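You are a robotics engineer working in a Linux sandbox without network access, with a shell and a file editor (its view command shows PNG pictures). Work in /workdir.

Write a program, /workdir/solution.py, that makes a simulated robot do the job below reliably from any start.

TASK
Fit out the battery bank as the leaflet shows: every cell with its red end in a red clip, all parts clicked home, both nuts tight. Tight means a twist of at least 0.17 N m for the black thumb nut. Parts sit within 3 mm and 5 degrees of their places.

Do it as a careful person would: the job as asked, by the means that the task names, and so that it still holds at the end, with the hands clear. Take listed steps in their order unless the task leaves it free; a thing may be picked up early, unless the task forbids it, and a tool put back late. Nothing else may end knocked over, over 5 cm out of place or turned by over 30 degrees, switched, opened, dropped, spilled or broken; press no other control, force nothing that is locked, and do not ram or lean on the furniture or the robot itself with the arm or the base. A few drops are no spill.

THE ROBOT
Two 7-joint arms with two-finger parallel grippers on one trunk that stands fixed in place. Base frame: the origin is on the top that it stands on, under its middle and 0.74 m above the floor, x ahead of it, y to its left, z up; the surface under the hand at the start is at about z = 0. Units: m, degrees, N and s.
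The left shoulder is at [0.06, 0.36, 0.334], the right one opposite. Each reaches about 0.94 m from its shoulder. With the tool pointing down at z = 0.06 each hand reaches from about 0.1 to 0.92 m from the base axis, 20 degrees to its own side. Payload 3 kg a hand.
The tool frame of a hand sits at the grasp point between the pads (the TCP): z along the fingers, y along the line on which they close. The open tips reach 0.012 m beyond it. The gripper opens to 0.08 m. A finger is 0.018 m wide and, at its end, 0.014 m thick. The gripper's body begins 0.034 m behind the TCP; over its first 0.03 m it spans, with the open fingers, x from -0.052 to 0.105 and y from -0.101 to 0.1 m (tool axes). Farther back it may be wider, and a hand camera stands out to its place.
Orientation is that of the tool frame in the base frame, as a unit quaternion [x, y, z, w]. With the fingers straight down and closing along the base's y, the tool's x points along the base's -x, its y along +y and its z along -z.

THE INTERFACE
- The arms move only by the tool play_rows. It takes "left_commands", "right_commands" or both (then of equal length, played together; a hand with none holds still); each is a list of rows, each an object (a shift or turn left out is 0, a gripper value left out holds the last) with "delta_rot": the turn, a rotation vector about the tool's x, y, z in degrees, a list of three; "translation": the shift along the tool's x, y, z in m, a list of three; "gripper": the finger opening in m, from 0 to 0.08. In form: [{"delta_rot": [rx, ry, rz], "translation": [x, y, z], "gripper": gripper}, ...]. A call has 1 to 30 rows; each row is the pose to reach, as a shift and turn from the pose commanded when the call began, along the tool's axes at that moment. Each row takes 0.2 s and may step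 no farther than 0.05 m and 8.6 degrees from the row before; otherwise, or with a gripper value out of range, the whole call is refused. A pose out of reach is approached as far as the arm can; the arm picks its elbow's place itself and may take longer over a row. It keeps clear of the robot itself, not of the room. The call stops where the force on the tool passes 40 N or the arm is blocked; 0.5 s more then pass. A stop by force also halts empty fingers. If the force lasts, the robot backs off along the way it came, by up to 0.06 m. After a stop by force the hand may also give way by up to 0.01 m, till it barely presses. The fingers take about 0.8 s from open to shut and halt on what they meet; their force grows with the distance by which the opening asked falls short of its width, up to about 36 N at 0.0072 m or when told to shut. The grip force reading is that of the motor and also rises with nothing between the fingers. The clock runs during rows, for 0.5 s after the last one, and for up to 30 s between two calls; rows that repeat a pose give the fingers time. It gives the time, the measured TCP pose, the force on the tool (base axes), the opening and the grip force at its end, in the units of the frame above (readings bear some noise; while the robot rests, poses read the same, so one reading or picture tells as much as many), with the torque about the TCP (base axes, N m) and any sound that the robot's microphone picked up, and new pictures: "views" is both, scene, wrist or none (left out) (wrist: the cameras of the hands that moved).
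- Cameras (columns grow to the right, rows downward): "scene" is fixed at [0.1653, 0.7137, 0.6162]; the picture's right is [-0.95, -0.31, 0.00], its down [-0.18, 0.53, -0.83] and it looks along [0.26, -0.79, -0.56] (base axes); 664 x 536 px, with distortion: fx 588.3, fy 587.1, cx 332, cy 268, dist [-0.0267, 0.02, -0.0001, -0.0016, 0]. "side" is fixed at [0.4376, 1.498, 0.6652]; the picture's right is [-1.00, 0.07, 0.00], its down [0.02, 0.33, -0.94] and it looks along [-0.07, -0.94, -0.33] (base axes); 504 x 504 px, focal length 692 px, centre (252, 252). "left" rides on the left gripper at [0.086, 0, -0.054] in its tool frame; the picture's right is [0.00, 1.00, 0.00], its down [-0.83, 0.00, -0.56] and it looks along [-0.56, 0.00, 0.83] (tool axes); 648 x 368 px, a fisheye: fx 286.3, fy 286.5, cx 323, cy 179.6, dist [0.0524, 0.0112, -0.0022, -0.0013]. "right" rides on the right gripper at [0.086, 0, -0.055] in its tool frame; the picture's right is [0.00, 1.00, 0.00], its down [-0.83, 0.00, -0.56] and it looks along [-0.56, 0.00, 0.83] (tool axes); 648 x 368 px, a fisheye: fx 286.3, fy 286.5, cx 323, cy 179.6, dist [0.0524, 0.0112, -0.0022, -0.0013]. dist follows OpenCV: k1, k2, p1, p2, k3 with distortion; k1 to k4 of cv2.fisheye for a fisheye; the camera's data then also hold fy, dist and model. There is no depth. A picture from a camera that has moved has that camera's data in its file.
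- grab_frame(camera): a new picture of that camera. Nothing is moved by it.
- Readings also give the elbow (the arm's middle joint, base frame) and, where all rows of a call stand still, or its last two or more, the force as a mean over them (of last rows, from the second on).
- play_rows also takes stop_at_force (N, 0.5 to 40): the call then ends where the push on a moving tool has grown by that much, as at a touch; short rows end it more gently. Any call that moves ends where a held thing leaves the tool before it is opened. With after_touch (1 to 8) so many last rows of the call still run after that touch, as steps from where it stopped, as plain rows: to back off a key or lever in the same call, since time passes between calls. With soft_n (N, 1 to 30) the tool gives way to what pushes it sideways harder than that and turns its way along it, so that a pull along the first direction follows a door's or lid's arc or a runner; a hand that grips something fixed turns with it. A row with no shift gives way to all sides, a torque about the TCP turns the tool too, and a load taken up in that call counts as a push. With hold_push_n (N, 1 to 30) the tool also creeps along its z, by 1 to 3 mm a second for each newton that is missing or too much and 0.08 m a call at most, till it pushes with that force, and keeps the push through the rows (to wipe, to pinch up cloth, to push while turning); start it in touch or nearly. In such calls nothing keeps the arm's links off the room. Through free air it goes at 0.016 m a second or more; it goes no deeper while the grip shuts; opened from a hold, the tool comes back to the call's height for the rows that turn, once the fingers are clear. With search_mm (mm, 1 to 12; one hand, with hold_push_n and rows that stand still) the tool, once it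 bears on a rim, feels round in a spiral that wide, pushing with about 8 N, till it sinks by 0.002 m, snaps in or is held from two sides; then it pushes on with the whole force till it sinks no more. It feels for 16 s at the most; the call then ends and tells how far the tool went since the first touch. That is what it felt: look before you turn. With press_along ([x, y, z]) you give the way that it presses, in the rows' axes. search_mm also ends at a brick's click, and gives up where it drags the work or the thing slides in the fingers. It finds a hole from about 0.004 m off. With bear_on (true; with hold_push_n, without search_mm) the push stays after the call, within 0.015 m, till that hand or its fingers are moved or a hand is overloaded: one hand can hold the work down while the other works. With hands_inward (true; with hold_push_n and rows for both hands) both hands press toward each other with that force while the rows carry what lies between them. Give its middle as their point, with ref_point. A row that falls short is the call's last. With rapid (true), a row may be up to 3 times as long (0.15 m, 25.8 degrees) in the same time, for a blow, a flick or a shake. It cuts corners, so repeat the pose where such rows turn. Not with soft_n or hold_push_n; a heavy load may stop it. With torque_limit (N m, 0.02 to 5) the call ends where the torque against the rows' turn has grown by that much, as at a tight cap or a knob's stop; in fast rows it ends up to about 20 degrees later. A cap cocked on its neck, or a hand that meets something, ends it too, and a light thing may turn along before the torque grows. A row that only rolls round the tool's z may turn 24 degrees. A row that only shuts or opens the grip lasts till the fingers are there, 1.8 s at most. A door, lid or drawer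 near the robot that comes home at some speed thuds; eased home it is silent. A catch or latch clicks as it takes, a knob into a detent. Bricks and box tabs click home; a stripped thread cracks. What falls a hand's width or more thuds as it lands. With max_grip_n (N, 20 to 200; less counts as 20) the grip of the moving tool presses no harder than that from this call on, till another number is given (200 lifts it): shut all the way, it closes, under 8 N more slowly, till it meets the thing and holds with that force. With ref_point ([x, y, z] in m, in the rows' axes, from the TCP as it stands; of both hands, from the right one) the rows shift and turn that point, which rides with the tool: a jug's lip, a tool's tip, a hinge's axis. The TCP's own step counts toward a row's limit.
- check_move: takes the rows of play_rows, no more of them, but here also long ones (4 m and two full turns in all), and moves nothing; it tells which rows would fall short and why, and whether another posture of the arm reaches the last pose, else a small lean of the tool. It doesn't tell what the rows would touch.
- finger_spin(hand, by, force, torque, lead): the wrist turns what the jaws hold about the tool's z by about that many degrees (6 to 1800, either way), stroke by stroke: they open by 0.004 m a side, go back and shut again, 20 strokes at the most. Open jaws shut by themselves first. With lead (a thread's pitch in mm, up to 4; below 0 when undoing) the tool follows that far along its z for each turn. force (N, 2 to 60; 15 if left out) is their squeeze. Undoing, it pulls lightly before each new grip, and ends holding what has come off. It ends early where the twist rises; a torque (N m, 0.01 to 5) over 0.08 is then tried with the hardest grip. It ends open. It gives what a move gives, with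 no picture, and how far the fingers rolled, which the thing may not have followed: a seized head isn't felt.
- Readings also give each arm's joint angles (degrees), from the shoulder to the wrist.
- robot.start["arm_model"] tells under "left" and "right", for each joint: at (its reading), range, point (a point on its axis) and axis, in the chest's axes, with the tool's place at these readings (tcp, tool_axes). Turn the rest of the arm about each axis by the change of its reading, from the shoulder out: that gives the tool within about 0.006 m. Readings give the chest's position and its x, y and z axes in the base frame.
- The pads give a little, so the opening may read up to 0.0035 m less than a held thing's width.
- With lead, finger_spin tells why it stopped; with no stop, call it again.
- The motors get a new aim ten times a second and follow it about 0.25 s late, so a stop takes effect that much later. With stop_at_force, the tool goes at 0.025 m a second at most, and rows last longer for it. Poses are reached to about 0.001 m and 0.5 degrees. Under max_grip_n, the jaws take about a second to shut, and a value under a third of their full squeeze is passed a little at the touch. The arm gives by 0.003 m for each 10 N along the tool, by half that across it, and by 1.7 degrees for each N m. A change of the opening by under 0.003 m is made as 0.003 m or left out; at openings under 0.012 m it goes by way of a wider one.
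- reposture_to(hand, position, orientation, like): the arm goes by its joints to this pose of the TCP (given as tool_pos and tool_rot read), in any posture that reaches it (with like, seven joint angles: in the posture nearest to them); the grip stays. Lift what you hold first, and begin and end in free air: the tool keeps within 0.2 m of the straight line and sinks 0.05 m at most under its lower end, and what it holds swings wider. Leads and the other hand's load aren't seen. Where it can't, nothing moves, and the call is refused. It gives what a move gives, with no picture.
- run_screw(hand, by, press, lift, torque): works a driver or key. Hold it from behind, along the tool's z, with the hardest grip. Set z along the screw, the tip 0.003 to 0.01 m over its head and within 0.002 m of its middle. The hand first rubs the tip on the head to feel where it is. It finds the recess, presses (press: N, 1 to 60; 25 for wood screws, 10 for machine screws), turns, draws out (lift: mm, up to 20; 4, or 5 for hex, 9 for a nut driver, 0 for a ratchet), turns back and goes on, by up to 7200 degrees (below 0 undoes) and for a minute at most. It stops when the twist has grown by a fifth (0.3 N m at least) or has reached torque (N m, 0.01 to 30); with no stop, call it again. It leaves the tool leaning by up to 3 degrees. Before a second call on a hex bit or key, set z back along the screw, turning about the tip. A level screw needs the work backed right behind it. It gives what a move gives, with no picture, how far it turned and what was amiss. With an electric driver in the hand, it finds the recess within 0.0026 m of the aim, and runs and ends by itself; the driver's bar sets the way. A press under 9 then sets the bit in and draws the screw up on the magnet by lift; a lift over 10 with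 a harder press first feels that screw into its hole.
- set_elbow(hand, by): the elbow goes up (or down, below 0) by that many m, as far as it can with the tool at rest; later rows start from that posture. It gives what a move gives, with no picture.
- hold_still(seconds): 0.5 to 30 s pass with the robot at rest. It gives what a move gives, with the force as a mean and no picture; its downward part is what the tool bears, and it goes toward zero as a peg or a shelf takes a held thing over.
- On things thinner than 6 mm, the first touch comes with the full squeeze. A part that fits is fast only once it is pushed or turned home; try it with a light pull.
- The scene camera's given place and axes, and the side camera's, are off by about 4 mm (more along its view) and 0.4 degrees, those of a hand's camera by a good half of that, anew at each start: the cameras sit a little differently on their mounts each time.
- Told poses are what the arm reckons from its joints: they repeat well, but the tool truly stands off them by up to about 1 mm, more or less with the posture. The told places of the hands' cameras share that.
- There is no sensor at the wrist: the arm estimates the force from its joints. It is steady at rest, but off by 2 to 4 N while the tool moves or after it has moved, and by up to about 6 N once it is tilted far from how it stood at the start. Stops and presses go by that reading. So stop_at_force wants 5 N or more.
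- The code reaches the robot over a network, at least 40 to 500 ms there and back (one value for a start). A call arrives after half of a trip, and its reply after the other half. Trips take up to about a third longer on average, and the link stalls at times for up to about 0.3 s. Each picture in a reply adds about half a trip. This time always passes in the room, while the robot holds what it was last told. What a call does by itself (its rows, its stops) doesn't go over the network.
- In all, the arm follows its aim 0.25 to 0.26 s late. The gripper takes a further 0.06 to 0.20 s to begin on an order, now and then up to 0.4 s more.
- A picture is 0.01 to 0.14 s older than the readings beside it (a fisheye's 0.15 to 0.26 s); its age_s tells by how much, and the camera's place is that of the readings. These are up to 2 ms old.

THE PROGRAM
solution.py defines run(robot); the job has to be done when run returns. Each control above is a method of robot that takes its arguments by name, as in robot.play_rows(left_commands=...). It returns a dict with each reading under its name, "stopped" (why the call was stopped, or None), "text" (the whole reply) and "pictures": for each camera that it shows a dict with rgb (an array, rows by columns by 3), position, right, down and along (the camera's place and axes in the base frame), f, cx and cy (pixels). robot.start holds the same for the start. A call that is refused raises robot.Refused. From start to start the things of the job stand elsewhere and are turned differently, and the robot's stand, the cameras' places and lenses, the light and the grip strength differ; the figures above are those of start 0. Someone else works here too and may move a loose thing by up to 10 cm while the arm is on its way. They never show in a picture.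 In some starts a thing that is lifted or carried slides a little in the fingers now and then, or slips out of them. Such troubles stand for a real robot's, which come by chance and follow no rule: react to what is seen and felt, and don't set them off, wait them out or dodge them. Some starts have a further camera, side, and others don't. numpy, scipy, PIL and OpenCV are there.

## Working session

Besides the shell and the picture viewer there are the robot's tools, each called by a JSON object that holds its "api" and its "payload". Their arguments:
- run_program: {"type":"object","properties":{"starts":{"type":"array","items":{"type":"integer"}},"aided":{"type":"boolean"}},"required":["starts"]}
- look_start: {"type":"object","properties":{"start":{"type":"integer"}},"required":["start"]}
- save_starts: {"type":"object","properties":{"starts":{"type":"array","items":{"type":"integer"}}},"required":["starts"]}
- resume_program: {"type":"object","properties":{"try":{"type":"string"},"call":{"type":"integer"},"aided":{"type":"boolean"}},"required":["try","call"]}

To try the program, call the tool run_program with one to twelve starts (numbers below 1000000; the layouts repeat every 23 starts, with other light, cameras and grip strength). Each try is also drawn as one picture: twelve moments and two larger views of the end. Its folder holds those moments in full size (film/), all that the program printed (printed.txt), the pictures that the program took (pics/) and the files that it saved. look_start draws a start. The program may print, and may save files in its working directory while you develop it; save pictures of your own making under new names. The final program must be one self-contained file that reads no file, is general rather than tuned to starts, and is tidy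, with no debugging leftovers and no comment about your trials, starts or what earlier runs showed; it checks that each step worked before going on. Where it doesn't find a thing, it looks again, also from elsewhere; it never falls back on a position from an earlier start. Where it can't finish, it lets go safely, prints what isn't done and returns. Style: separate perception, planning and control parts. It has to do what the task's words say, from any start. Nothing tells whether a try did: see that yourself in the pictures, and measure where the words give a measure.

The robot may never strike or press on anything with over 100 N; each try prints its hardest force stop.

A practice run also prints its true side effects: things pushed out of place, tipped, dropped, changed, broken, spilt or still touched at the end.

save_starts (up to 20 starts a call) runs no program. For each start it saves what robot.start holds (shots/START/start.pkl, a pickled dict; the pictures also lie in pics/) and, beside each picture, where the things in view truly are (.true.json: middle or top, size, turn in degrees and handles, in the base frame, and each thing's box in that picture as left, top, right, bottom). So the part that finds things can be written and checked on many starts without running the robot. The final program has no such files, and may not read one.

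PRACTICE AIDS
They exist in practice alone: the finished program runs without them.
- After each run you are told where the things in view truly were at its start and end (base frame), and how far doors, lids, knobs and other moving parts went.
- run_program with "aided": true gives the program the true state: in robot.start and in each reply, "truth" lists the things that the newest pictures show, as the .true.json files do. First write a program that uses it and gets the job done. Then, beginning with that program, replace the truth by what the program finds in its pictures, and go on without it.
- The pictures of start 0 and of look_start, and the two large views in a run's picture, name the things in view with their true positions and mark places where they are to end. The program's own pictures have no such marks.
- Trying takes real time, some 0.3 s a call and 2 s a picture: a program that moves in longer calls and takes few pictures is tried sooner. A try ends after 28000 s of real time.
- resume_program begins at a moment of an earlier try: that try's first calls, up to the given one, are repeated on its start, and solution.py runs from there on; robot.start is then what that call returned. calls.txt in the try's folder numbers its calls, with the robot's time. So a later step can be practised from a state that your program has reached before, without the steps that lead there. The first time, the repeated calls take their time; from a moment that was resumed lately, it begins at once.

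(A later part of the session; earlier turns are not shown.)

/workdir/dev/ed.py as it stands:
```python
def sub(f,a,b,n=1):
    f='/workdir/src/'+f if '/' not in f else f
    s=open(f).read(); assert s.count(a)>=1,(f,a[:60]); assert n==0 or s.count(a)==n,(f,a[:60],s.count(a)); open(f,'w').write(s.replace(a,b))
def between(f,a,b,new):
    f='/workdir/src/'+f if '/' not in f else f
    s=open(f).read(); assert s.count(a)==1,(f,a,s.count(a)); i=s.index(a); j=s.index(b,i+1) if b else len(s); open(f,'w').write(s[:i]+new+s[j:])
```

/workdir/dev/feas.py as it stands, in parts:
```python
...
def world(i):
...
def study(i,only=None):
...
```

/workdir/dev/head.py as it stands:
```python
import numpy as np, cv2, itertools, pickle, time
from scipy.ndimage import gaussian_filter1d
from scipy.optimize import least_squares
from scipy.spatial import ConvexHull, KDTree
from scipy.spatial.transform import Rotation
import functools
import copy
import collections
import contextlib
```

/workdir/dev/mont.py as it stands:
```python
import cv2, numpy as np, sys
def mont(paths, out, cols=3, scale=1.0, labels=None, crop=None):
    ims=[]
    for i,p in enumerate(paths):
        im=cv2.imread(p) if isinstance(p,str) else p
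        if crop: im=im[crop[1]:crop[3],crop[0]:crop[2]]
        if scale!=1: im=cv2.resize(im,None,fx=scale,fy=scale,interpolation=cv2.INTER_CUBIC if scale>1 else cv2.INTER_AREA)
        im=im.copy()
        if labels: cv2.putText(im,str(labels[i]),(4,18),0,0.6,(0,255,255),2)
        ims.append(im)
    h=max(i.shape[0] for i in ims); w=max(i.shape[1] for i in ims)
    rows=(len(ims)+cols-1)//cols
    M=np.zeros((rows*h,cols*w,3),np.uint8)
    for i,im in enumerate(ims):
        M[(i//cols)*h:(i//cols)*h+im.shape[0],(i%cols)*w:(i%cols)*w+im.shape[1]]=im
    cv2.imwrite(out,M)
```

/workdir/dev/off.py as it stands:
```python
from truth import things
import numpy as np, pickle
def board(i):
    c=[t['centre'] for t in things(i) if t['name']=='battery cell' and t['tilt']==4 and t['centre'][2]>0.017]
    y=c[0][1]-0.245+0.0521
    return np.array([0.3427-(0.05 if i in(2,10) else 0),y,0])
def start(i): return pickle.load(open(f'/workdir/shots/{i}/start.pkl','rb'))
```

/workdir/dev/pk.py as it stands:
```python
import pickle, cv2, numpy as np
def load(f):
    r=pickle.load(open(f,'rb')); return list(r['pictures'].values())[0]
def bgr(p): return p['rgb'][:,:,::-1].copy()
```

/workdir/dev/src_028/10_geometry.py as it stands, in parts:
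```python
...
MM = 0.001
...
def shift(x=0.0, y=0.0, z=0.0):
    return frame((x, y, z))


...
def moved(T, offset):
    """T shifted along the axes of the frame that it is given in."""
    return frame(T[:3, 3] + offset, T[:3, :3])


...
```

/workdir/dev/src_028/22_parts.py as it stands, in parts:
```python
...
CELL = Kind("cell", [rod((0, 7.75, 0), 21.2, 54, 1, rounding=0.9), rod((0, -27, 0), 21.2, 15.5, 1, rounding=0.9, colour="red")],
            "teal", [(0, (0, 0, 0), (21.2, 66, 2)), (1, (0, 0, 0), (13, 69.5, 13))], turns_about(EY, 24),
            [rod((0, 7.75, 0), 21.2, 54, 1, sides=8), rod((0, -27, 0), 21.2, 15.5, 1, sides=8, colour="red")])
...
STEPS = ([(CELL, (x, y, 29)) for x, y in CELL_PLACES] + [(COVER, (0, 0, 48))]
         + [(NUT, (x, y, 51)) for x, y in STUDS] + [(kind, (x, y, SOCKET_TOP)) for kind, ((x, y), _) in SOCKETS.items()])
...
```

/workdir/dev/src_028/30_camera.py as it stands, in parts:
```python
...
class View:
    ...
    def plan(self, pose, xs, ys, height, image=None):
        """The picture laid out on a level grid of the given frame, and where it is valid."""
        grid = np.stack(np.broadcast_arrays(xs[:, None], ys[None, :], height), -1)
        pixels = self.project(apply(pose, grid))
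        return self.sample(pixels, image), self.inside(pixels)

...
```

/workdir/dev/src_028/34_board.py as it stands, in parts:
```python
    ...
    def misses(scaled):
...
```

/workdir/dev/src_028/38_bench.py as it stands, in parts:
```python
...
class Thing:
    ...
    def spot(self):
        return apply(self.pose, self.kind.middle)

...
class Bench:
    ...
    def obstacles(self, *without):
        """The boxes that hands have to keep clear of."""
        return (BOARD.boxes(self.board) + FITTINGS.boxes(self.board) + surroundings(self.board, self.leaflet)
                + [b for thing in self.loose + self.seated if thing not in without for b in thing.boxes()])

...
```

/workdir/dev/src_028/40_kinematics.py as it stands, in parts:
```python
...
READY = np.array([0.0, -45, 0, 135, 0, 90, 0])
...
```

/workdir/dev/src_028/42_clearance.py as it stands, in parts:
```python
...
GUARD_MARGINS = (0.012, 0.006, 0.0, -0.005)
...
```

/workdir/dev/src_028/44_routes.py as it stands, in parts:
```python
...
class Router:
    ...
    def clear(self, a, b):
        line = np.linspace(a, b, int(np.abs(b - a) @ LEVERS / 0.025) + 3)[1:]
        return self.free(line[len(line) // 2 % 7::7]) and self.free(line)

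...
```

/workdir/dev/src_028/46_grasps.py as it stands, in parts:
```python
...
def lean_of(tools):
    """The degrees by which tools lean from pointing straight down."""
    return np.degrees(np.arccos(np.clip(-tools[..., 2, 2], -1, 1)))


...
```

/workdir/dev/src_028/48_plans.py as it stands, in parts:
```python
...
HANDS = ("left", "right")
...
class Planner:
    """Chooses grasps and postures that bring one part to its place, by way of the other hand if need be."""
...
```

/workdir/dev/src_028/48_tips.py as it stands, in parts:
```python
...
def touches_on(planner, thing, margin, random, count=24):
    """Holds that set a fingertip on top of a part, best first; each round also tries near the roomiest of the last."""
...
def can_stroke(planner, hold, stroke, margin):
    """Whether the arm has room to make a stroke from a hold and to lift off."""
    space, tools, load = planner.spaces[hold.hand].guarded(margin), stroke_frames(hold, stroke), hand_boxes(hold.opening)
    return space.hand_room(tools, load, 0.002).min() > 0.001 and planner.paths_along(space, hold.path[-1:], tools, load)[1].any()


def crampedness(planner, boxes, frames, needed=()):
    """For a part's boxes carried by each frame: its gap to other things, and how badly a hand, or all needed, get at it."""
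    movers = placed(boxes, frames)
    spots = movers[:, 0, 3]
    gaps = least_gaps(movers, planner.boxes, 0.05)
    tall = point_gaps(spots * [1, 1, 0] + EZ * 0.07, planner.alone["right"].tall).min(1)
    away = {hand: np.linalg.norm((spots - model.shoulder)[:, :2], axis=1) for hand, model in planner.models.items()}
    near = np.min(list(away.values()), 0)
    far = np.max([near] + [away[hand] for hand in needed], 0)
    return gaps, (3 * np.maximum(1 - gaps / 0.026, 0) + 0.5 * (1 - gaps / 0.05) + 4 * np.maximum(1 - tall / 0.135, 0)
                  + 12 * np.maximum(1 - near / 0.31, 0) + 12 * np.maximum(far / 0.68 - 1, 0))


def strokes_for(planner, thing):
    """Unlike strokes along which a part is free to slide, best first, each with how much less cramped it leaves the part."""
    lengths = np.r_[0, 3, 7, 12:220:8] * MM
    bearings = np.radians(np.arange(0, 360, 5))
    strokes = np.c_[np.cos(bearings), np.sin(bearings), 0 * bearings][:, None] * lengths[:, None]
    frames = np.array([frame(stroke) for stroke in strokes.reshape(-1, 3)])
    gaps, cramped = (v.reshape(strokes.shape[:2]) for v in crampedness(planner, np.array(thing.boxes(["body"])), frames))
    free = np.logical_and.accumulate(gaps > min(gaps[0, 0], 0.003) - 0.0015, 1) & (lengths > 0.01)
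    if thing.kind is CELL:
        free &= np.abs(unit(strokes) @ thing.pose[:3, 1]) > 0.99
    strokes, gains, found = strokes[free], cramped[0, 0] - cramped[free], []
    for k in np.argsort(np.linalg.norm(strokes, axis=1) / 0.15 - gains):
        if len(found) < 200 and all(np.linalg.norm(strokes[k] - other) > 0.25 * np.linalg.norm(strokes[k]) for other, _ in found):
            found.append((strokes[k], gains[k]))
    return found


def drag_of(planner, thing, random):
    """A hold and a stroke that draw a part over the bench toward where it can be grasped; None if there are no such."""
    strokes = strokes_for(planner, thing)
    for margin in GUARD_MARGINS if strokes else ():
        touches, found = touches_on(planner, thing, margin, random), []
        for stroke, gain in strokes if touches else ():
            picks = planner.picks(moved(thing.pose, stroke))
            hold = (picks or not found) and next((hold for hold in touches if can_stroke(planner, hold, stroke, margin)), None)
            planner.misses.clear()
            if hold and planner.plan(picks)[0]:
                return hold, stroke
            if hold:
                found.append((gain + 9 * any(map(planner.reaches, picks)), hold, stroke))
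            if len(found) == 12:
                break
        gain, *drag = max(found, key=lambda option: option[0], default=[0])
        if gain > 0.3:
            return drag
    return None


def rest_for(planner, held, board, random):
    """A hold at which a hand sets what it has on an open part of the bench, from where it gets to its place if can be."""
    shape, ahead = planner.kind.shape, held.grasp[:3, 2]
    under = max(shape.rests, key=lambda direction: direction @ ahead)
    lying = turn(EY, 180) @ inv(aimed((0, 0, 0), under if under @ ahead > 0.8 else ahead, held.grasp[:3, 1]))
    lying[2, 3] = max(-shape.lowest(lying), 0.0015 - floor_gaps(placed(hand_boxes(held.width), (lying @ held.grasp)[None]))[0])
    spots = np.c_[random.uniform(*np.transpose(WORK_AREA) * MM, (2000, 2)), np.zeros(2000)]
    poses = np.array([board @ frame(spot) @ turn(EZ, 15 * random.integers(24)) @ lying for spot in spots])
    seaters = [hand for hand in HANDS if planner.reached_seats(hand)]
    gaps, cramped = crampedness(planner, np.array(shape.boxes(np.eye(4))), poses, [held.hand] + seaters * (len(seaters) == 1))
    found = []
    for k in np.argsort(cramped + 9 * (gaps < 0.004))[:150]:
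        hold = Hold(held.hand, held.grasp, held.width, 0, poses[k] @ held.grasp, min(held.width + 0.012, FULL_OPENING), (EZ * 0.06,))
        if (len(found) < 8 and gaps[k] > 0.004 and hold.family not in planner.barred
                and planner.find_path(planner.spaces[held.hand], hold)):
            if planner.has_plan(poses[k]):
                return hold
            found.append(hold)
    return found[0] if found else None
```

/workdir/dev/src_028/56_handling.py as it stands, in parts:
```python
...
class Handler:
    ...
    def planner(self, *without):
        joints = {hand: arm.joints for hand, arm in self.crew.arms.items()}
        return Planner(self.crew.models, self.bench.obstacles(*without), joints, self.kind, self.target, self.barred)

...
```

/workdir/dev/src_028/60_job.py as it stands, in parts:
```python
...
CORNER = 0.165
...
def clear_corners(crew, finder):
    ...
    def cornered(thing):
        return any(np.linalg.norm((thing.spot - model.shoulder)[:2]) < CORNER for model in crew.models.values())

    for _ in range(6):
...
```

```bash
cd /workdir; cat src/58_fitting.py; cat src/50_control.py
```

```text
# ======================================================================================
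# Control: putting parts in their places
# ======================================================================================

# How far above its place a part first meets its clips, its studs or its socket (m).
LEAD_IN = {CELL: 0.012, COVER: 0.018, NUT: 0.015}
PIN_LENGTH = 0.010
FIRM_PUSH = 24
# The nuts' thread, the twist that they are given (N m) and the turn that runs one down (degrees).
PITCH, TIGHT, RUN_DOWN = 0.001, 0.25, 2150


class Fitter(Handler):
    """Sees one step of the leaflet through."""

    def __init__(self, crew, finder, kind, place):
        super().__init__(crew, kind, place)
        self.finder, self.seated = finder, Thing(kind, place)
        # Whether the part was left at its place, whether it was felt to go home, and how far it was screwed down.
        self.entered, self.home, self.turned = False, False, 0

    def holder(self):
        return next((arm for arm in self.crew.arms.values() if arm.part), None)

    def fetch(self):
        """Finds the part and picks it up, after carrying or drawing it into the open if need be."""
        for _ in range(12):
            thing = self.finder.find(self.kind)
            planner = self.planner(thing)
            holds, _ = planner.plan(planner.picks(thing.pose))
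            if holds:
                return self.pick(thing, holds[0])
            if not any(map(planner.reached_seats, HANDS)):
                break
            thing.awkward = True
            if any(other.kind is self.kind and other.credence > 0.5 and not other.awkward for other in self.bench.loose):
                continue
            hold = planner.any_pick(thing.pose)
            if hold:
                self.pick(thing, hold)
                self.set_down(self.holder())
            elif self.draw_out(thing):
                thing.awkward = False
            else:
                break
        self.barred.clear()
        raise Trouble(f"no way was found to bring the {self.kind.name} to its place")

    def deliver(self):
        """Brings the part from the hand that holds it to its place."""
        first = self.holder().hold
        for _ in range(7):
            holds, meeting = self.planner().plan([self.holder().hold], self.holder().hold is not first)
            if not holds:
                break
            if meeting:
                self.pass_on(*meeting)
            elif self.seat(holds[-1]):
                return
        self.set_down(self.holder())
        raise Trouble(f"the {self.kind.name} could not be brought to its place as it was held")

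    def seat(self, hold):
        """Puts the part in its place, unless it turns out to have slid so far that the hold no longer fits."""
        arm = self.come_to(hold, hold.path[0])
        place = hold.tool @ inv(hold.grasp)
        for attempt in range(3):
            view = self.check_hold(arm)
            tool = place @ arm.hold.grasp
            distance, angle = gap(tool, hold.tool)
            if distance > 0.003 or angle > 5 or self.planner().room_for(tool[None], hold.width)[0] < 0:
                return False
            if self.kind in SOCKETS:
                hiding = [b for thing in self.bench.seated + [Thing(self.kind, arm.part_pose)] for b in thing.boxes()]
                tool = moved(tool, socket_shift(view, SOCKETS[self.kind][1], self.place, hiding))
            self.entered = True
            self.home = self.enter(arm, tool, hold.way, feel=attempt > 0)
            if self.home:
                self.let_go(arm, hold)
                return True
            arm.line((moved(arm.pose, EZ * 0.008), NEAR / 2), (moved(tool, hold.way), NEAR))
            self.feel_hold(arm)
            self.entered = False
        raise Trouble(f"the {self.kind.name} did not find its way in")

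    def press(self, arm, depth, push):
        """Goes down by this much and some more, till the push is felt."""
        arm.line((moved(arm.pose, -EZ * (depth + 0.004 + push / STIFFNESS)), CREEP), stop_at_force=push)
        self.feel_hold(arm)

    def enter(self, arm, tool, way, feel):
        """Lowers the part into its clips, over its studs or into its socket; tells whether it went home."""
        lead = LEAD_IN.get(self.kind, PIN_LENGTH)
        clicks = self.kind not in (COVER, NUT)

        def height():
            return (arm.pose - tool)[2, 3]

        arm.sounds = ""
        if arm.line((moved(tool, way * 0.85), NEAR), (moved(tool, EZ * (lead + 0.003)), NEAR), stop_at_force=TOUCH + 1):
            return False
        if self.kind is COVER or (feel and self.kind is not CELL):
            self.press(arm, height(), TOUCH - 1)
            if height() > 0.003:
                arm.feel_for_hole(0.003, 12)
                if not arm.stopped:
                    return False
        if not clicks:
            self.press(arm, height(), TOUCH + 1)
            return height() < (0.005 if self.kind is COVER else lead - 0.004)
        self.press(arm, height(), FIRM_PUSH)
        if not arm.sounds and height() < lead - 0.004:
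            self.press(arm, height(), FIRM_PUSH + 8)
        return "snap" in arm.sounds and height() < 0.003

    @contextlib.contextmanager
    def holding_in_place(self, hold, height):
        """Grasps the part where it was left, about this high over its place, and lets go of it afterwards."""
        if not hold:
            self.barred.clear()
            raise Trouble(f"no hand gets at the {self.kind.name} in its place")
        self.come_to(hold, hold.path[0])
        arm = self.close_on(hold, moved(self.place, EZ * height))
        try:
            with self.trying(hold):
                yield arm
        finally:
            self.let_go(arm, hold)

    def push_home(self):
        """Gives a part that was left in its clips or its socket another firm push."""
        planner = self.planner()
        seats = [seat for hand in HANDS for seat in planner.reached_seats(hand)]
        if self.home and not seats:
            return
        with self.holding_in_place(min(seats, key=lambda seat: seat.cost, default=None), 0.002) as arm:
            arm.sounds = ""
            self.press(arm, 0.012, TOUCH if self.kind is COVER else FIRM_PUSH + 8)
            self.home |= "snap" in arm.sounds

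    def turn_nut(self):
        """Turns the nut for as long as the arm has room for good strokes; tells whether the wrist felt it get tight."""
        planner, longest = self.planner(), 0
        hold = turning_hold(planner)
        with self.holding_in_place(hold, 0) as arm:
            arm.grip(hold.opening)
            for _ in range(30):
                start, length = stroke_from(planner.spaces[arm.hand], arm.joints, hand_boxes(hold.opening))
                if length < 0.6 * longest or self.turned > 2.5 * RUN_DOWN:
                    break
                longest = max(longest, length)
                tool = aimed(hold.tool[:3, 3], -EZ, arm.pose[:3, 1]) @ turn(EZ, start)
                if longest < SHORT_STROKE or arm.line((tool, NEAR), pace=8):
                    raise Trouble(f"the {arm.hand} arm has no room to turn the nut")
                self.turned += arm.spin(length, TIGHT, PITCH)
                if "torque asked for" in arm.stopped:
                    return True
                if "force" in arm.stopped or "room" in arm.stopped:
                    raise Trouble(f"the {arm.hand} hand was stopped in turning the nut")
                if "nothing" in arm.stopped:
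                    raise Missing("the nut is not on its stud")
        return False

    def screw_down(self):
        """Turns the nut till it is tight, from a fresh posture whenever the strokes have grown short."""
        for _ in range(15):
            if self.turn_nut():
                return
            if self.turned > 2.5 * RUN_DOWN:
                break
        raise Impasse("the nut turns without getting tight")

    def is_seen(self, height=0.0):
        """Checks by eye that the part is in its place, or this high over it."""
        pose = moved(self.place, EZ * height)
        spot = apply(pose, self.kind.middle)
        views = [self.crew.look(min(self.crew.arms.values(), key=lambda arm: np.linalg.norm(arm.pose[:3, 3] - spot)))]
        while not shows_in_place(views[-1], self.kind, pose):
            more = self.finder.look_at(spot, 0.13, 55, views) if len(views) < 3 else []
            if not more:
                thing = self.bench.identify(self.kind.colour, spot, views, True)
                return bool(thing) and thing.kind is self.kind and is_in_place(self.kind, thing.pose, pose)
            views += more
        return True

    def finish(self):
        """Sees to it that a part which was left at its place is tight or clicked home."""
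        if self.kind is NUT:
            self.screw_down()
            if not (self.is_seen() or self.turned > 0.8 * RUN_DOWN):
                raise Trouble("the nut binds before it is down")
        elif not (self.home and self.is_seen()):
            self.push_home()
            if not (self.home or self.is_seen()):
                raise Missing(f"the {self.kind.name} is not seen in its place")
        self.bench.add_seated(self.seated)

    def review(self):
        """Makes sure that a part is still in its place; one that a hand may have run into gets another push."""
        self.bench.seated.remove(self.seated)
        if self.seated.knocked:
            self.seated.knocked = False
            with contextlib.suppress(Trouble):
                self.push_home()
        self.see_through()

    def recover(self, trouble):
        """After trouble: lifts the hands off the work, and looks for what has fallen out of them or is missing."""
        for arm in self.crew.arms.values():
            if arm.pose[2, 3] < 0.075 and self.crew.space(arm).hand_rooms(arm.pose[None], arm.load)[0, :2].min() < 0.004:
                arm.line((moved(arm.pose, EZ * 0.03), NEAR / 2), stop_at_force=15)
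        arm, lost_at = self.holder(), None
        if arm:
            arm.grip(0.0)
            if arm.width < EMPTY:
                arm.part = arm.hold = None
                lost_at = None if self.entered else arm.pose[:3, 3]
            else:
                self.entered = False
        elif self.entered and isinstance(trouble, Missing):
            if not self.is_seen(PITCH * max(RUN_DOWN - self.turned, 0) / 360 * (self.kind is NUT)):
                self.entered, self.home, self.turned, lost_at = False, False, 0, self.place[:3, 3]
        if lost_at is not None:
            self.bench.forget(lost_at, np.inf)
            self.finder.look_round(lost_at * [1, 1, 0])

    def see_through(self):
        """Tries till the part is in its place; a part that is held amiss, or gave trouble twice, is picked up anew."""
        mishaps, trouble = 0, None
        for _ in range(12):
            try:
                if trouble:
                    self.recover(trouble)
                arm = self.holder()
                if arm and (mishaps > 1 or not arm.grips(arm.hold.width)):
                    self.set_down(arm)
                if not (self.entered or self.holder()):
                    mishaps = 0
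                    self.fetch()
                if not self.entered:
                    self.deliver()
                return self.finish()
            except (Trouble, ArithmeticError, LookupError, ValueError) as error:
                print(f"Trying again: {error}.")
                mishaps, trouble = mishaps + 1, error
        if self.holder():
            with contextlib.suppress(Trouble):
                self.set_down(self.holder())
        raise Impasse(f"the {self.kind.name} could not be put in its place")


# ======================================================================================
# Control: one arm
# ======================================================================================

class Trouble(Exception):
    """A step did not go as it should, and may be tried again."""


class Missing(Trouble):
    """A part is not where it was thought to be."""


class Impasse(Exception):
    """A step cannot be done."""


# How the arm gives (N/m).
STIFFNESS = 2800


def as_list(values):
    return [float(v) for v in values]


def as_rows(steps):
    return [{"translation": as_list(step[:3]), "delta_rot": as_list(np.degrees(step[3:]))} for step in steps]


class Arm:
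    """One arm with its hand and camera."""

    def __init__(self, robot, hand):
        self.robot, self.hand = robot, hand
        self.model = ArmModel(robot.start, hand)
        self.part = self.hold = None
        self.sounds = ""
        self.read(robot.start)
        self.mount = inv(self.pose) @ View(robot.start["pictures"][hand]).pose

    def read(self, reply, aim=None):
        """Takes in a reply. The arm stands off the pose that it aims at only while it presses on something."""
        hand = self.hand
        self.pose = frame(reply[hand + "_tool_pos"], Rotation.from_quat(reply[hand + "_tool_rot"]).as_matrix())
        self.joints, self.width = np.array(reply[hand + "_joint angles"]), reply[hand + "_width"]
        self.force, self.stopped = np.array(reply[hand + "_ft_force"]), reply.get("stopped") or ""
        self.sounds += str(reply.get("heard") or "")
        self.aim = aim if aim is not None and not self.stopped and np.linalg.norm(self.force) > 5 else self.pose

    @property
    def part_pose(self):
        return self.pose @ inv(self.hold.grasp)

    @property
    def load(self):
        """The boxes of the hand and of what it holds, in the tool frame."""
        return loaded(self.part, self.hold.grasp, self.width) if self.part else hand_boxes(self.width)

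    def grips(self, width, skew=0):
        """Whether the shut fingers are as far apart as a thing of this width keeps them, if it is askew by no more degrees."""
        return -0.004 < self.width - width < 0.002 + 0.0005 * abs(skew)

    def hop(self, joints):
        """Goes to a posture by the joints; tells whether the robot took the order."""
        aim = self.model.tool(joints)
        try:
            self.read(self.robot.reposture_to(hand=self.hand, position=as_list(aim[:3, 3]), like=as_list(joints),
                                              orientation=as_list(Rotation.from_matrix(aim[:3, :3]).as_quat())))
        except self.robot.Refused:
            return False
        return True

    def play(self, steps, opening=None, **options):
        """Plays rows given as twists from the present aim."""
        rows = as_rows(steps)
        if opening is not None:
            rows[0]["gripper"] = float(opening)
        aim = None if "hold_push_n" in options else self.aim @ twist(steps[-1])
        try:
            self.read(self.robot.play_rows(**{self.hand + "_commands": rows}, **options), aim)
        except self.robot.Refused as refusal:
            raise Trouble(f"the {self.hand} arm refused a move") from refusal

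    def line(self, *legs, pace=4, **options):
        """Moves the tool along straight legs, each a pose and a speed (m/s), turning by the pace (degrees a row) at most.

        Tells why it stopped short, if it did.
        """
        poses = [self.aim]
        for tool, speed in legs:
            start, step = poses[-1], untwist(inv(poses[-1]) @ tool)
            count = int(max(np.linalg.norm(step[:3]) / (0.2 * speed), np.linalg.norm(step[3:]) / np.radians(pace), 0.05) + 0.95)
            poses += [start @ twist(step * (k + 1) / count) for k in range(count)]
        for first in range(1, len(poses), 30):
            rows = poses[first:first + 30]
            self.play([untwist(inv(self.aim) @ pose) for pose in rows], **options)
            distance, angle = gap(self.pose, rows[-1])
            if not self.stopped and (distance > 0.003 + np.linalg.norm(self.force) / STIFFNESS or angle > 4):
                self.stopped, self.aim = "it fell short", self.pose
            if self.stopped:
                break
        return self.stopped

    def would_follow(self, tools):
        """Asks the robot, without moving, whether it would let the tool go through these frames from here."""
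        rows = as_rows(untwist(inv(self.aim) @ tool) for tool in tools)
        return "hand would fall short: row" not in self.robot.check_move(**{self.hand + "_commands": rows})["text"]

    def grip(self, opening):
        self.play([np.zeros(6)], opening)

    def feel_for_hole(self, reach, push):
        """Bears straight down and feels round in a spiral till what the hand holds sinks in."""
        self.play([np.zeros(6)] * 3, hold_push_n=push, search_mm=reach / MM, press_along=as_list(-self.pose[2, :3]))

    def spin(self, degrees, torque, pitch):
        """Turns what lies between the fingers down a thread, and lets go; returns how far the fingers rolled."""
        reply = self.robot.finger_spin(hand=self.hand, by=float(degrees), force=15, torque=torque, lead=pitch / MM)
        self.read(reply)
        return reply.get("fingers rolled", 0)

    def look(self):
        view = View(self.robot.grab_frame(camera=self.hand)["pictures"][self.hand], self.hand, self.pose)
        view.pose = view.tool @ self.mount
        return view
```

```bash
cd /workdir/dev; export OMP_NUM_THREADS=1 OPENBLAS_NUM_THREADS=1
python - <<'EOF'
from ed import *
sub('48_tips.py','''def crampedness(planner, boxes, frames, needed=()):''','''def axis_distances(models, spots):
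    """How far each spot is from the axis of each hand's arm."""
    return {hand: np.linalg.norm((spots - model.shoulder)[..., :2], axis=-1) for hand, model in models.items()}


def crampedness(planner, boxes, frames, needed=()):''')
sub('48_tips.py','''    away = {hand: np.linalg.norm((spots - model.shoulder)[:, :2], axis=1) for hand, model in planner.models.items()}
''','''    away = axis_distances(planner.models, spots)
''')
sub('48_tips.py','''    if thing.kind is CELL:
        free &=''','''    near = np.min(list(axis_distances(planner.models, thing.spot + strokes).values()), 0)
    free &= near > min(near[0, 0] - 0.001, 0.23)
    if thing.kind is CELL:
        free &=''')
between('48_tips.py','def drag_of(','def rest_for(','''def drag_of(planner, thing, random):
    """A hold and a stroke that draw a part over the bench to where it can be grasped, or else some way toward there."""
    strokes, options = strokes_for(planner, thing), [(0.3, None)]
    for margin in GUARD_MARGINS if strokes else ():
        if max(gain for gain, _ in options) > (0.3 if margin < 0 else 9):
            break
        touches, found = touches_on(planner, thing, margin, random), []
        for stroke, gain in strokes if touches else ():
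            picks = planner.picks(moved(thing.pose, stroke))
            hold = (picks or not found) and next((hold for hold in touches if can_stroke(planner, hold, stroke, margin)), None)
            planner.misses.clear()
            if hold and planner.plan(picks)[0]:
                return hold, stroke
            if hold:
                found.append((gain * (0.7 + 25 * margin) + 9 * any(map(planner.reaches, picks)), (hold, stroke)))
            if len(found) == 12:
                break
        options += found
    return max(options, key=lambda option: option[0])[1]


''')
sub('60_job.py','''        return any(np.linalg.norm((thing.spot - model.shoulder)[:2]) < CORNER for model in crew.models.values())
''','''        return min(axis_distances(crew.models, thing.spot).values()) < CORNER
''')
EOF
cat ld.py | head -30
cat > z40.py <<'EOF'
# early corner drags on a bare board, all layouts
import feas
from feas import *
from ld import _M
G=drag_of.__globals__; _t=G['touches_on']; S={}
def t2(p,th,m,r): x=_t(p,th,m,r); S['log']=S.get('log','')+' %d:%d'%(m*1000,len(x)); return x
G['touches_on']=t2
for i in map(int,sys.argv[2:]):
    for seed in range(int(sys.argv[1])):
        b=world(i)
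        for th in list(b.loose):
            d0=min(axis_distances(_M,th.spot).values())
            if d0>=0.165: continue
            pl=next(p for k,p in STEPS if k is th.kind); place=b.board@shift(*np.array(pl)*MM)
            for n in range(4):
                P=Planner(_M,b.obstacles(th),{h:READY for h in HANDS},th.kind,place)
                if P.plan(P.picks(th.pose))[0]: print('   plan'); break
                t=time.time(); S['log']=''; x=drag_of(P,th,np.random.default_rng(seed*10+n))
                print(i,seed,th.kind.name,(th.spot[:2]*1000).round(),'%d'%(1000*min(axis_distances(_M,th.spot).values())),S['log'],x and (x[0].hand,int(lean_of(x[0].tool)),float(x[0].opening),(x[1][:2]*1000).round().astype(int).tolist()),'%.0fs'%(time.time()-t),flush=True)
                if not x: break
                th.pose=moved(th.pose,x[1])
EOF
(timeout 550 python z40.py 3 4 > /tmp/a.txt 2>&1 &) ; timeout 550 python z40.py 1 0 1 2 3 5 6 7 8 9 10 11 12 13 14 15 16 17 18 19 20 21 22 > /tmp/b.txt 2>&1; cat /tmp/a.txt /tmp/b.txt
```

```text
import glob,sys
sys.path.insert(0,'/workdir/dev')
exec(open('/workdir/dev/head.py').read())
for _f in sorted(glob.glob('/workdir/src/[1-8]*.py')): exec(compile(open(_f).read(),_f,'exec'))
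from off import board as true_board, start as load_start
from truth import things
from mont import mont
from pk import load as loadpic, bgr
np.set_printoptions(precision=4,suppress=True,linewidth=200)
def data(i):
    return pickle.load(open(sorted(glob.glob(f'/workdir/runs/*_start{i}/data.pkl'))[-1],'rb'))
def raw_views(i):
    d=data(i); out=[]
    for v in d['views']:
        V=View(v['picture']); V.hand=v['hand']; V.tag=v['tag']; V.joints=v['joints']; out.append(V)
    return d,out
def cal_views(i):
    d,vs=raw_views(i); board,hands=pickle.load(open(f'/workdir/dev/cal/{i}.pkl','rb'))
    for V in vs: V.pose=moved(V.pose@hands[V.hand][0],hands[V.hand][1])
    return d,vs,board
KINDS={k.name:k for k,_ in STEPS}; KINDS.update({'battery cell':CELL,'cell cover':COVER,'black thumb nut':NUT})
_M={h:ArmModel(load_start(0),h) for h in HANDS}
def dress(V,B,leaf=None):
    boxes=BOARD.boxes(B); tones=[GREY]*len(boxes)
    f=FITTINGS.boxes(B); boxes+=f; tones+=[WOODEN]*len(f)
    f=[box_mm(B,*z) for z in KEEP_OUT]+POLE+foot_boxes(_M['left'])+foot_boxes(_M['right'])
    if leaf is not None: f+=surroundings(B,leaf)[-1:]
    balls=[]
    for h,(q,w,T) in V.joints.items():
        f+=list(placed(hand_boxes(w+0),T[None])[0]); balls.append(np.c_[_M[h].forward(q)[1][0],ArmModel.RADIUS][:-2 if h==V.hand else None])
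4 0 yellow fuse [ 192. -359.] 131  12:24 6:24 0:24 ('right', 14, 0.08, [0, 84]) 10s
   plan
   plan
4 1 yellow fuse [ 192. -359.] 131  12:24 ('left', 16, 0.08, [6, 68]) 3s
   plan
   plan
4 2 yellow fuse [ 192. -359.] 131  12:24 6:24 0:24 ('right', 11, 0.08, [6, 68]) 10s
   plan
   plan
   plan
1 0 isolator link [ 199. -410.] 147  12:24 ('right', 40, 0.08, [35, -76]) 3s
   plan
   plan
3 0 green fuse [ 148. -434.] 115  12:4 ('right', 46, 0.08, [0, -100]) 4s
   plan
7 0 purple relay [ 184. -418.] 136  12:24 ('right', 36, 0.08, [18, -211]) 2s
   plan
   plan
9 0 orange fuse [ 164. -444.] 133  12:24 ('right', 36, 0.08, [-55, -205]) 5s
   plan
   plan
   plan
   plan
   plan
12 0 orange fuse [  94. -469.] 114  12:0 6:0 0:3 ('right', 53, 0.08, [36, -3]) 23s
12 0 orange fuse [ 130. -472.] 132  12:24 ('right', 42, 0.08, [76, 0]) 12s
12 0 orange fuse [ 206. -472.] 184  12:24 ('right', 5, 0.0, [42, -42]) 2s
   plan
13 0 orange fuse [ 195. -440.] 157  12:24 ('right', 32, 0.08, [-30, -43]) 2s
   plan
15 0 orange fuse [ 100. -222.] 144  12:24 ('left', 24, 0.0, [76, 108]) 4s
   plan
15 0 black relay [ 201. -415.] 151  12:24 ('left', 8, 0.08, [177, 31]) 2s
   plan
16 0 orange fuse [ 155. -432.] 119  12:6 6:24 0:24 ('right', 48, 0.08, [36, -25]) 17s
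16 0 orange fuse [ 191. -457.] 163  12:24 ('right', 4, 0.0, [-9, -35]) 9s
16 0 orange fuse [ 182. -492.] 179  12:24 ('right', 0, 0.0, [-1, -12]) 7s
16 0 orange fuse [ 181. -504.] 187  12:24 6:24 0:24 -5:24 None 17s
   plan
   plan
17 0 purple relay [ 162. -476.] 154  12:24 ('right', 5, 0.08, [-90, -192]) 2s
   plan
   plan
18 0 yellow fuse [ 183. -314.] 131  12:24 ('left', 21, 0.08, [62, -88]) 2s
   plan
19 0 purple relay [ 157. -463.] 141  12:24 ('right', 46, 0.0, [196, 0]) 3s
   plan
21 0 yellow fuse [ 148. -450.] 125  12:24 ('right', 44, 0.08, [-18, -211]) 3s
   plan
22 0 green fuse [  56. -237.] 123  12:24 ('left', 36, 0.08, [120, 56]) 3s
   plan
22 0 black relay [ 178. -456.] 151  12:24 ('right', 41, 0.0, [26, -71]) 4s
   plan
```

```bash
cd /workdir/dev; export OMP_NUM_THREADS=1 OPENBLAS_NUM_THREADS=1
cat > z41.py <<'EOF'
# early corner drags as the job does them, then the study of the steps
import feas
from feas import *
from ld import _M
_w=feas.world; SEED=int(sys.argv[1])
def world2(i):
    b=_w(i)
    for th in list(b.loose):
        pl=next(p for k,p in STEPS if k is th.kind); place=b.board@shift(*np.array(pl)*MM)
        for n in range(4):
            if min(axis_distances(_M,th.spot).values())>=0.165: break
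            P=Planner(_M,b.obstacles(th),{h:READY for h in HANDS},th.kind,place)
            x=drag_of(P,th,np.random.default_rng(SEED*10+n))
            print('   early',th.kind.name,(th.spot[:2]*1000).round(),x and (x[0].hand,int(lean_of(x[0].tool)),float(x[0].opening),(x[1][:2]*1000).round().astype(int).tolist()),flush=True)
            if not x: break
            th.pose=moved(th.pose,x[1])
    return b
feas.world=world2
for a in sys.argv[2:]:
    i,s=a.split(':'); feas.study(int(i),[int(k) for k in s.split(',')])
EOF
(timeout 560 python z41.py 1 16:15 4:13 1:17 3:14 7:10 9:15 12:15 > /tmp/a.txt 2>&1 &) ; timeout 560 python z41.py 0 16:15 4:13 13:15 15:9,15 17:10 18:13 19:10 21:13 22:9,14 > /tmp/b.txt 2>&1; sleep 5; cat /tmp/a.txt /tmp/b.txt
```

```text
   early orange fuse [ 155. -432.] ('right', 52, 0.08, [35, -6])
   early orange fuse [ 190. -438.] ('right', 8, 0.08, [-25, -54])
   early black relay [ 189. -308.] ('left', 3, 0.08, [6, 10])
   early black relay [ 195. -298.] ('left', 3, 0.08, [10, 6])
   early black relay [ 206. -292.] ('left', 3, 0.0, [10, 6])
   early purple relay [ 169. -246.] ('left', 19, 0.0, [0, 188])
16 
   early yellow fuse [ 192. -359.] ('left', 16, 0.08, [6, 68])
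   early yellow fuse [ 198. -292.] ('left', 7, 0.0, [0, 212])
   early black relay [ 167. -449.] ('right', 41, 0.08, [16, -179])
4 
   early isolator link [ 199. -410.] ('right', 41, 0.08, [35, -76])
1 
   early green fuse [ 148. -434.] ('right', 48, 0.08, [-15, -83])
3 
   early purple relay [ 184. -418.] ('right', 55, 0.08, [18, -211])
7 
   early orange fuse [ 164. -444.] ('right', 36, 0.08, [-55, -205])
9 
   early yellow fuse [ 100. -202.] ('left', 12, 0.0, [89, 75])
   early orange fuse [  94. -469.] ('right', 45, 0.08, [68, 6])
   early orange fuse [ 162. -463.] ('right', 8, 0.08, [83, -69])
12 
   early orange fuse [ 155. -432.] ('right', 48, 0.08, [36, -25])
   early orange fuse [ 191. -457.] ('right', 4, 0.0, [-9, -35])
   early black relay [ 189. -308.] ('left', 36, 0.0, [6, 10])
   early black relay [ 195. -298.] ('left', 4, 0.08, [10, 6])
   early black relay [ 206. -292.] ('left', 4, 0.0, [10, 6])
   early purple relay [ 169. -246.] ('left', 12, 0.0, [0, 188])
16 
   early yellow fuse [ 192. -359.] ('right', 14, 0.08, [0, 84])
   early yellow fuse [ 192. -275.] ('left', 8, 0.0, [0, 196])
   early black relay [ 167. -449.] ('right', 42, 0.0, [16, -179])
4 
   early orange fuse [ 195. -440.] ('right', 32, 0.08, [-30, -43])
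   early orange fuse [ 166. -483.] ('right', 0, 0.0, [-8, -9])
   early orange fuse [ 158. -492.] ('right', 4, 0.08, [12, -34])
13 
   early orange fuse [ 100. -222.] ('left', 24, 0.0, [76, 108])
   early black relay [ 201. -415.] ('left', 8, 0.08, [177, 31])
15 
   early purple relay [ 162. -476.] ('right', 5, 0.08, [-90, -192])
   early cell [ 179. -254.] ('left', 16, 0.0, [-10, 59])
17 
   early yellow fuse [ 183. -314.] ('left', 21, 0.08, [62, -88])
18 
   early purple relay [ 157. -463.] ('right', 46, 0.0, [196, 0])
19 
   early yellow fuse [ 148. -450.] ('right', 44, 0.08, [-18, -211])
21 
   early green fuse [  56. -237.] ('left', 36, 0.08, [120, 56])
   early black relay [ 178. -456.] ('right', 41, 0.0, [26, -71])
22 
```

```bash
cd /workdir; cat dev/probe.py; cat dev/pb.sh; cat dev/build.py; ls -la --time-style=full-iso runs | tail -30
```

```text
# ---- practice tracer ----
import sys, traceback
np.set_printoptions(precision=1, suppress=True, linewidth=200)
_LOG=open('log.txt','w',buffering=1); _S=dict(n=0,t=0,truth=[],crew=None,pics=0); _REC=[]; _VIEWS={}
def log(*a): print(*a,file=_LOG)
def _B(p):
    b=_S['crew'].bench; return (apply(inv(b.board),p) if b else np.array(p))*1000
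class _Proxy:
    def __init__(s,r): s.r=r; s.start=r.start; s.Refused=r.Refused
    def __getattr__(s,name):
        f=getattr(s.r,name)
        def g(**k):
            h=k.get('hand') or k.get('camera') or ('left' if 'left_commands' in k else 'right')
            try: r=f(**k)
            except s.Refused as e:
                _S['n']+=1; log('  #%d REFUSED'%_S['n'],name,h,e,np.round(k.get('like',[]))); raise
            _S['n']+=1
            if name=='grab_frame': _S['truth']=r.get('truth',[]); _S['pics']+=1; return r
            if name=='check_move': log('  #%d check'%_S['n'],r['text'][:150]); return r
            _S['t']=r['time']
            if _S['t']>CAP: raise SystemError('time cap')
            o={a:b for a,b in k.items() if a in('stop_at_force','hold_push_n','search_mm','by')}
            rows=k.get(h+'_commands')
            if rows: o['n']=len(rows); o['d']=np.array(rows[-1]['translation'])*1000; 
            if rows and 'gripper' in rows[0]: o={'grip':round(rows[0]['gripper']*1000,1)}
            x={a:(b.split('): ')[-1][:70] if a=='stopped' else b) for a,b in r.items() if not a.startswith(('left','right','chest','stop' + 's so','stopped in')) and a not in('text','pictures','truth','time') and b}
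            if name!='grab_frame' or x: log('  #%d %.0f'%(_S['n'],r['time']),name[:4],h[0],o or '','p',_B(r[h+'_tool_pos']),'f',np.array(r[h+'_ft_force']),'w %.1f'%(r[h+'_width']*1000),np.round(r[h+'_joint angles']).astype(int) if name[:4] in('repo','fing') or _S.get('step') in (7,8) else '',x or '')
            return r
        return g
def _wrap(owner,name,after):
    f=owner[name] if isinstance(owner,dict) else getattr(owner,name)
    def g(*a,**k):
        t=time.process_time(); r=f(*a,**k); after(r,time.process_time()-t,*a); return r
    if isinstance(owner,dict): owner[name]=g
    else: setattr(owner,name,g)
_NAMES={'cell':'battery cell','cover':'cell cover','nut':'black thumb nut'}
def _err(kind,pose):
    lo=np.min([s.low for s in kind.shape.solids],0); hi=np.max([s.high for s in kind.shape.solids],0); c=apply(pose,(lo+hi)/2)
    m=[t for t in _S['truth'] if t['name']==_NAMES.get(kind.name,kind.name)]
    if not m: return ''
    t=min(m,key=lambda t:np.linalg.norm(c-t['centre']))
    return 'err %s tilt %.0f/%d'%((c-t['centre'])*1000,np.degrees(np.arccos(np.clip(pose[2,2],-1,1))),t['tilt'])
def _tw(T): return untwist(T)*[1000,1000,1000,57.3,57.3,57.3]
def _look(v,t,crew,arm):
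    _S['view']=v; v.call=_S['n']; _VIEWS[v.call]=v_meta=dict(hand=v.hand,pose=v.pose,told=None,hands=np.float32(v.hands),balls=np.float32(v.balls),boxes=np.float32(v.boxes),tones=v.tones,tool=arm.pose,truth=_S['truth'])
_wrap(Crew,'look',_look)
def _insp(r,t,f,thing):
    log('inspect',thing.kind.name,_B(thing.spot),'->',r and '%s %s cr %.2f lead %.0f flat %d %s'%(r.kind.name,_B(r.spot),r.credence,r.lead,r.flat,_err(r.kind,r.pose)),'%.1fs'%t,'view',max(_VIEWS))
_wrap(Finder,'inspect',_insp)
def _ident(r,t,b,colour,spot,views,thorough,*a):
    if thorough: _REC.append(('identify',colour,spot,[v.call for v in views],r and (r.kind.name,r.pose)))
_wrap(Bench,'identify',_ident)
def _held(r,t,kind,view,tool,grasp,rnd):
    r,q=r; _REC.append(('held',kind.name,view.call,tool,grasp,r)); log('held',kind.name,'view',view.call,_tw(inv(tool)@r@grasp),'q %.2f'%q,_err(kind,r),'%.1fs'%t)
_wrap(globals(),'fit_held',_held)
def _sock(r,t,view,shape,place,hiding): log('socket',r*1000)
_wrap(globals(),'socket_shift',_sock)
def _shifted(r,t,view,shape,pose,spread):
    kind=next((k for k,_ in STEPS if k.shape is shape),None)
    if kind: _REC.append(('last',kind.name,view.call,pose,r[0])); log('last look',kind.name,'view',view.call,(r[0]-pose)[:3,3]*1000,'q %.2f'%r[1],_err(kind,r[0]))
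_wrap(globals(),'fit_shifted',_shifted)
def _plan(r,t,p,starts,*a):
    log('plan',p.kind.name,len(starts),r[0] and [(h.hand[0],round(h.width*1000),h.opening and round(h.opening*1000),h.tool is not None and round(float(lean_of(h.tool)))) for h in r[0]],'%.1fs'%t)
_wrap(Planner,'plan',_plan)
def _drag(r,t,p,thing,*a): log('drag',r and (r[0].hand,lean_of(r[0].tool).round(),r[0].opening,r[0].path[-1].round(),r[1]*1000),'%.1fs'%t)
_wrap(globals(),'drag_of',_drag)
def _anew(r,t,*a):
    if not r: log('taking anew: none')
_wrap(Planner,'taking_anew',_anew)
_SEEN={}
def _inpl(r,t,view,kind,place):
    if view.call in _SEEN: return
    _SEEN[view.call]=r; pose,(seen,)=refine([view],kind.shape,place,(4,3,2,1.5),near_pose(place,[0.002]*3+[0.05]*3),slack=SLACK)
    _REC.append(('seen',kind.name,view.call,place,pose)); log('confirm',kind.name,'view',view.call,r,_tw(inv(place)@pose),'q %.2f'%agreement(view,kind.shape,seen),_err(kind,place))
_wrap(globals(),'shows_in_place',_inpl)
def _state(tag):
    c=_S['crew']; b=c.bench
    _REC.append(('state',tag,_S['n'],dict(board=b.board,leaflet=b.leaflet,cal={h:(np.eye(4),np.zeros(3),a.mount) for h,a in c.arms.items()},joints={h:a.joints for h,a in c.arms.items()},
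        loose=[(t.kind.name,t.pose,t.credence,t.inspected) for t in b.loose],seated=[(t.kind.name,t.pose) for t in b.seated])))
    pickle.dump((_VIEWS,_REC),open('rec.pkl','wb'))
def _bear(r,t,f):
    log('bearings',f.bench.board[:3,3]*1000,'%.0fs'%t,[(x.kind.name,tuple(_B(x.spot).round().astype(int).tolist()),round(float(x.credence),1)) for x in f.bench.loose])
_wrap(Finder,'take_bearings',_bear)
def _knock(r,t,c,arm):
    if 'force' in arm.stopped: log('KNOCK',[x.kind.name for x in c.bench.seated if x.knocked] if c.bench else '')
_wrap(Crew,'note_knock',_knock)
def _any(r,t,p,pose): log('any pick',r and (r.hand,r.skew,lean_of(r.tool).round(),round(r.opening*1000)),'%.1fs'%t)
_wrap(Planner,'any_pick',_any)
def _tch(r,t,p,th,m,rnd): log('touches',m,len(r),'%.1fs'%t)
_wrap(globals(),'touches_on',_tch)
_init=Crew.__init__
def _ci(s,r): _S['crew']=s; _init(s,r)
Crew.__init__=_ci
_see=Fitter.see_through; _OUT=[]
def _st(f):
    if f.entered: log('--- review',f.kind.name); return _see(f)
    k=_S['step']=_S.get('step',-1)+1
    if k not in DO: return
    log('=== step',k,f.kind.name,'call',_S['n'],'t %.0f'%_S['t']); _state(k); t0=_S['t']
    try: _see(f)
    except Exception as e:
        if not GO_ON or isinstance(e,SystemError): raise
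        if not isinstance(e,(Trouble,Impasse)): traceback.print_exc(limit=-2,file=sys.stdout); log(traceback.format_exc())
        print(e); _OUT.append('%d:FAIL'%k); f.review=lambda:None
        for a in f.crew.arms.values():
            if a.part: a.grip(0.06); a.part=a.hold=None
    else: _OUT.append('%d:%.0f'%(k,_S['t']-t0))
Fitter.see_through=_st
_rec=Fitter.recover
def _rc(f,e): log('TROUBLE',e,'' if isinstance(e,Trouble) else ''.join(traceback.format_exception(e))); _state('trouble'); _rec(f,e)
Fitter.recover=_rc
_run=run
def run(robot):
    try: _run(_Proxy(robot))
    except Exception: traceback.print_exc(limit=-3,file=sys.stdout); log(traceback.format_exc())
    if _S['crew'].bench: _state('end')
    print(' '.join(_OUT),'| t %.0f pics %d cpu %.0f'%(_S['t'],_S['pics'],time.process_time()))
#!/bin/bash
# pb.sh "DO-expression" GO_ON : practice build with tracer
cd /workdir; (cat dev/head.py src/[1-8]*.py; echo; echo "DO=list(${1:-range(18)}); GO_ON=${2:-0}; CAP=${CAP:-2400}"; cat dev/probe.py $3) > solution.py; python -m pyflakes solution.py 2>/dev/null | head; python -c "import solution"
"""Builds the tidy single-file solution.py from src."""
import glob,re,sys
HEAD='''"""Fits out the battery bank as the leaflet shows, with two arms and their hand cameras.

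Perception fits models of the board and the parts to the hand cameras' pictures. Planning chooses grasps, passes from
hand to hand, strokes that draw a part out of a corner, and ways clear of the room. Control carries them out, and
checks each step by feel, by ear and by eye.
"""

import collections
import contextlib
import copy
import functools
import itertools

import cv2
import numpy as np
from scipy.ndimage import gaussian_filter1d
from scipy.optimize import least_squares
from scipy.spatial import ConvexHull, KDTree
from scipy.spatial.transform import Rotation
'''
parts=[HEAD]+[open(f).read() for f in sorted(glob.glob('/workdir/src/[1-8]*.py'))]
text='\n\n\n'.join(p.strip('\n') for p in parts)+'\n'
open(sys.argv[1] if len(sys.argv)>1 else '/workdir/solution.py','w').write(text)
print(len(text.split('\n')),'lines, longest',max(map(len,text.split('\n'))))
drwxr-xr-x  4 agent agent 4096 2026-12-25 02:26:47.280497846 +0000 019_start14
drwxr-xr-x  4 agent agent 4096 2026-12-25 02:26:47.283459286 +0000 019_start20
drwxr-xr-x  4 agent agent 4096 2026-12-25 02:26:47.286867226 +0000 019_start5
drwxr-xr-x  4 agent agent 4096 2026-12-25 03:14:41.203921850 +0000 020_start0
drwxr-xr-x  4 agent agent 4096 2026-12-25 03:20:25.983934452 +0000 021_start14
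drwxr-xr-x  4 agent agent 4096 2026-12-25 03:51:26.032002435 +0000 022_start26
drwxr-xr-x  4 agent agent 4096 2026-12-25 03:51:26.968002469 +0000 022_start32
drwxr-xr-x  4 agent agent 4096 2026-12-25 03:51:16.912002102 +0000 022_start35
drwxr-xr-x  4 agent agent 4096 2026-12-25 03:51:30.968002615 +0000 022_start37
drwxr-xr-x  4 agent agent 4096 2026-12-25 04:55:47.212143558 +0000 023_start26
drwxr-xr-x  4 agent agent 4096 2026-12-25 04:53:37.300138810 +0000 023_start32
drwxr-xr-x  4 agent agent 4096 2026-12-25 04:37:28.160103388 +0000 023_start35
drwxr-xr-x  4 agent agent 4096 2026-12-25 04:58:48.548150186 +0000 023_start37
drwxr-xr-x  4 agent agent 4096 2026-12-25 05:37:21.060234706 +0000 024_start25
drwxr-xr-x  4 agent agent 4096 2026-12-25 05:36:49.360233547 +0000 024_start33
drwxr-xr-x  4 agent agent 4096 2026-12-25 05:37:21.132234709 +0000 024_start49
drwxr-xr-x  4 agent agent 4096 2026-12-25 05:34:03.612227490 +0000 024_start55
drwxr-xr-x  3 agent agent 4096 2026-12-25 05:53:49.236270823 +0000 025_start33
drwxr-xr-x  4 agent agent 4096 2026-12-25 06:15:09.976317633 +0000 026_start27
drwxr-xr-x  4 agent agent 4096 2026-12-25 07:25:55.508472804 +0000 026_start48
drwxr-xr-x  4 agent agent 4096 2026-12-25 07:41:43.760507462 +0000 026_start56
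drwxr-xr-x  4 agent agent 4096 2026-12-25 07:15:15.128449399 +0000 026_start78
drwxr-xr-x  4 agent agent 4096 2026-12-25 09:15:28.484713041 +0000 027_start27
drwxr-xr-x  4 agent agent 4096 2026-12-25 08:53:42.124665295 +0000 027_start36
drwxr-xr-x  4 agent agent 4096 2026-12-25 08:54:14.588666481 +0000 027_start40
drwxr-xr-x  4 agent agent 4096 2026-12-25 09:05:27.120691062 +0000 027_start79
drwxr-xr-x  4 agent agent 4096 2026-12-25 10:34:32.500886431 +0000 028_start38
drwxr-xr-x  4 agent agent 4096 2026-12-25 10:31:16.064879251 +0000 028_start45
drwxr-xr-x  4 agent agent 4096 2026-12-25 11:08:13.528960298 +0000 028_start50
drwxr-xr-x  4 agent agent 4096 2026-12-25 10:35:31.292888580 +0000 028_start57
```

```bash
cd /workdir; export OMP_NUM_THREADS=1 OPENBLAS_NUM_THREADS=1
CAP=3600 dev/pb.sh "range(18)" 1; cp -r src dev/src_029
```

```text
(no output)
```

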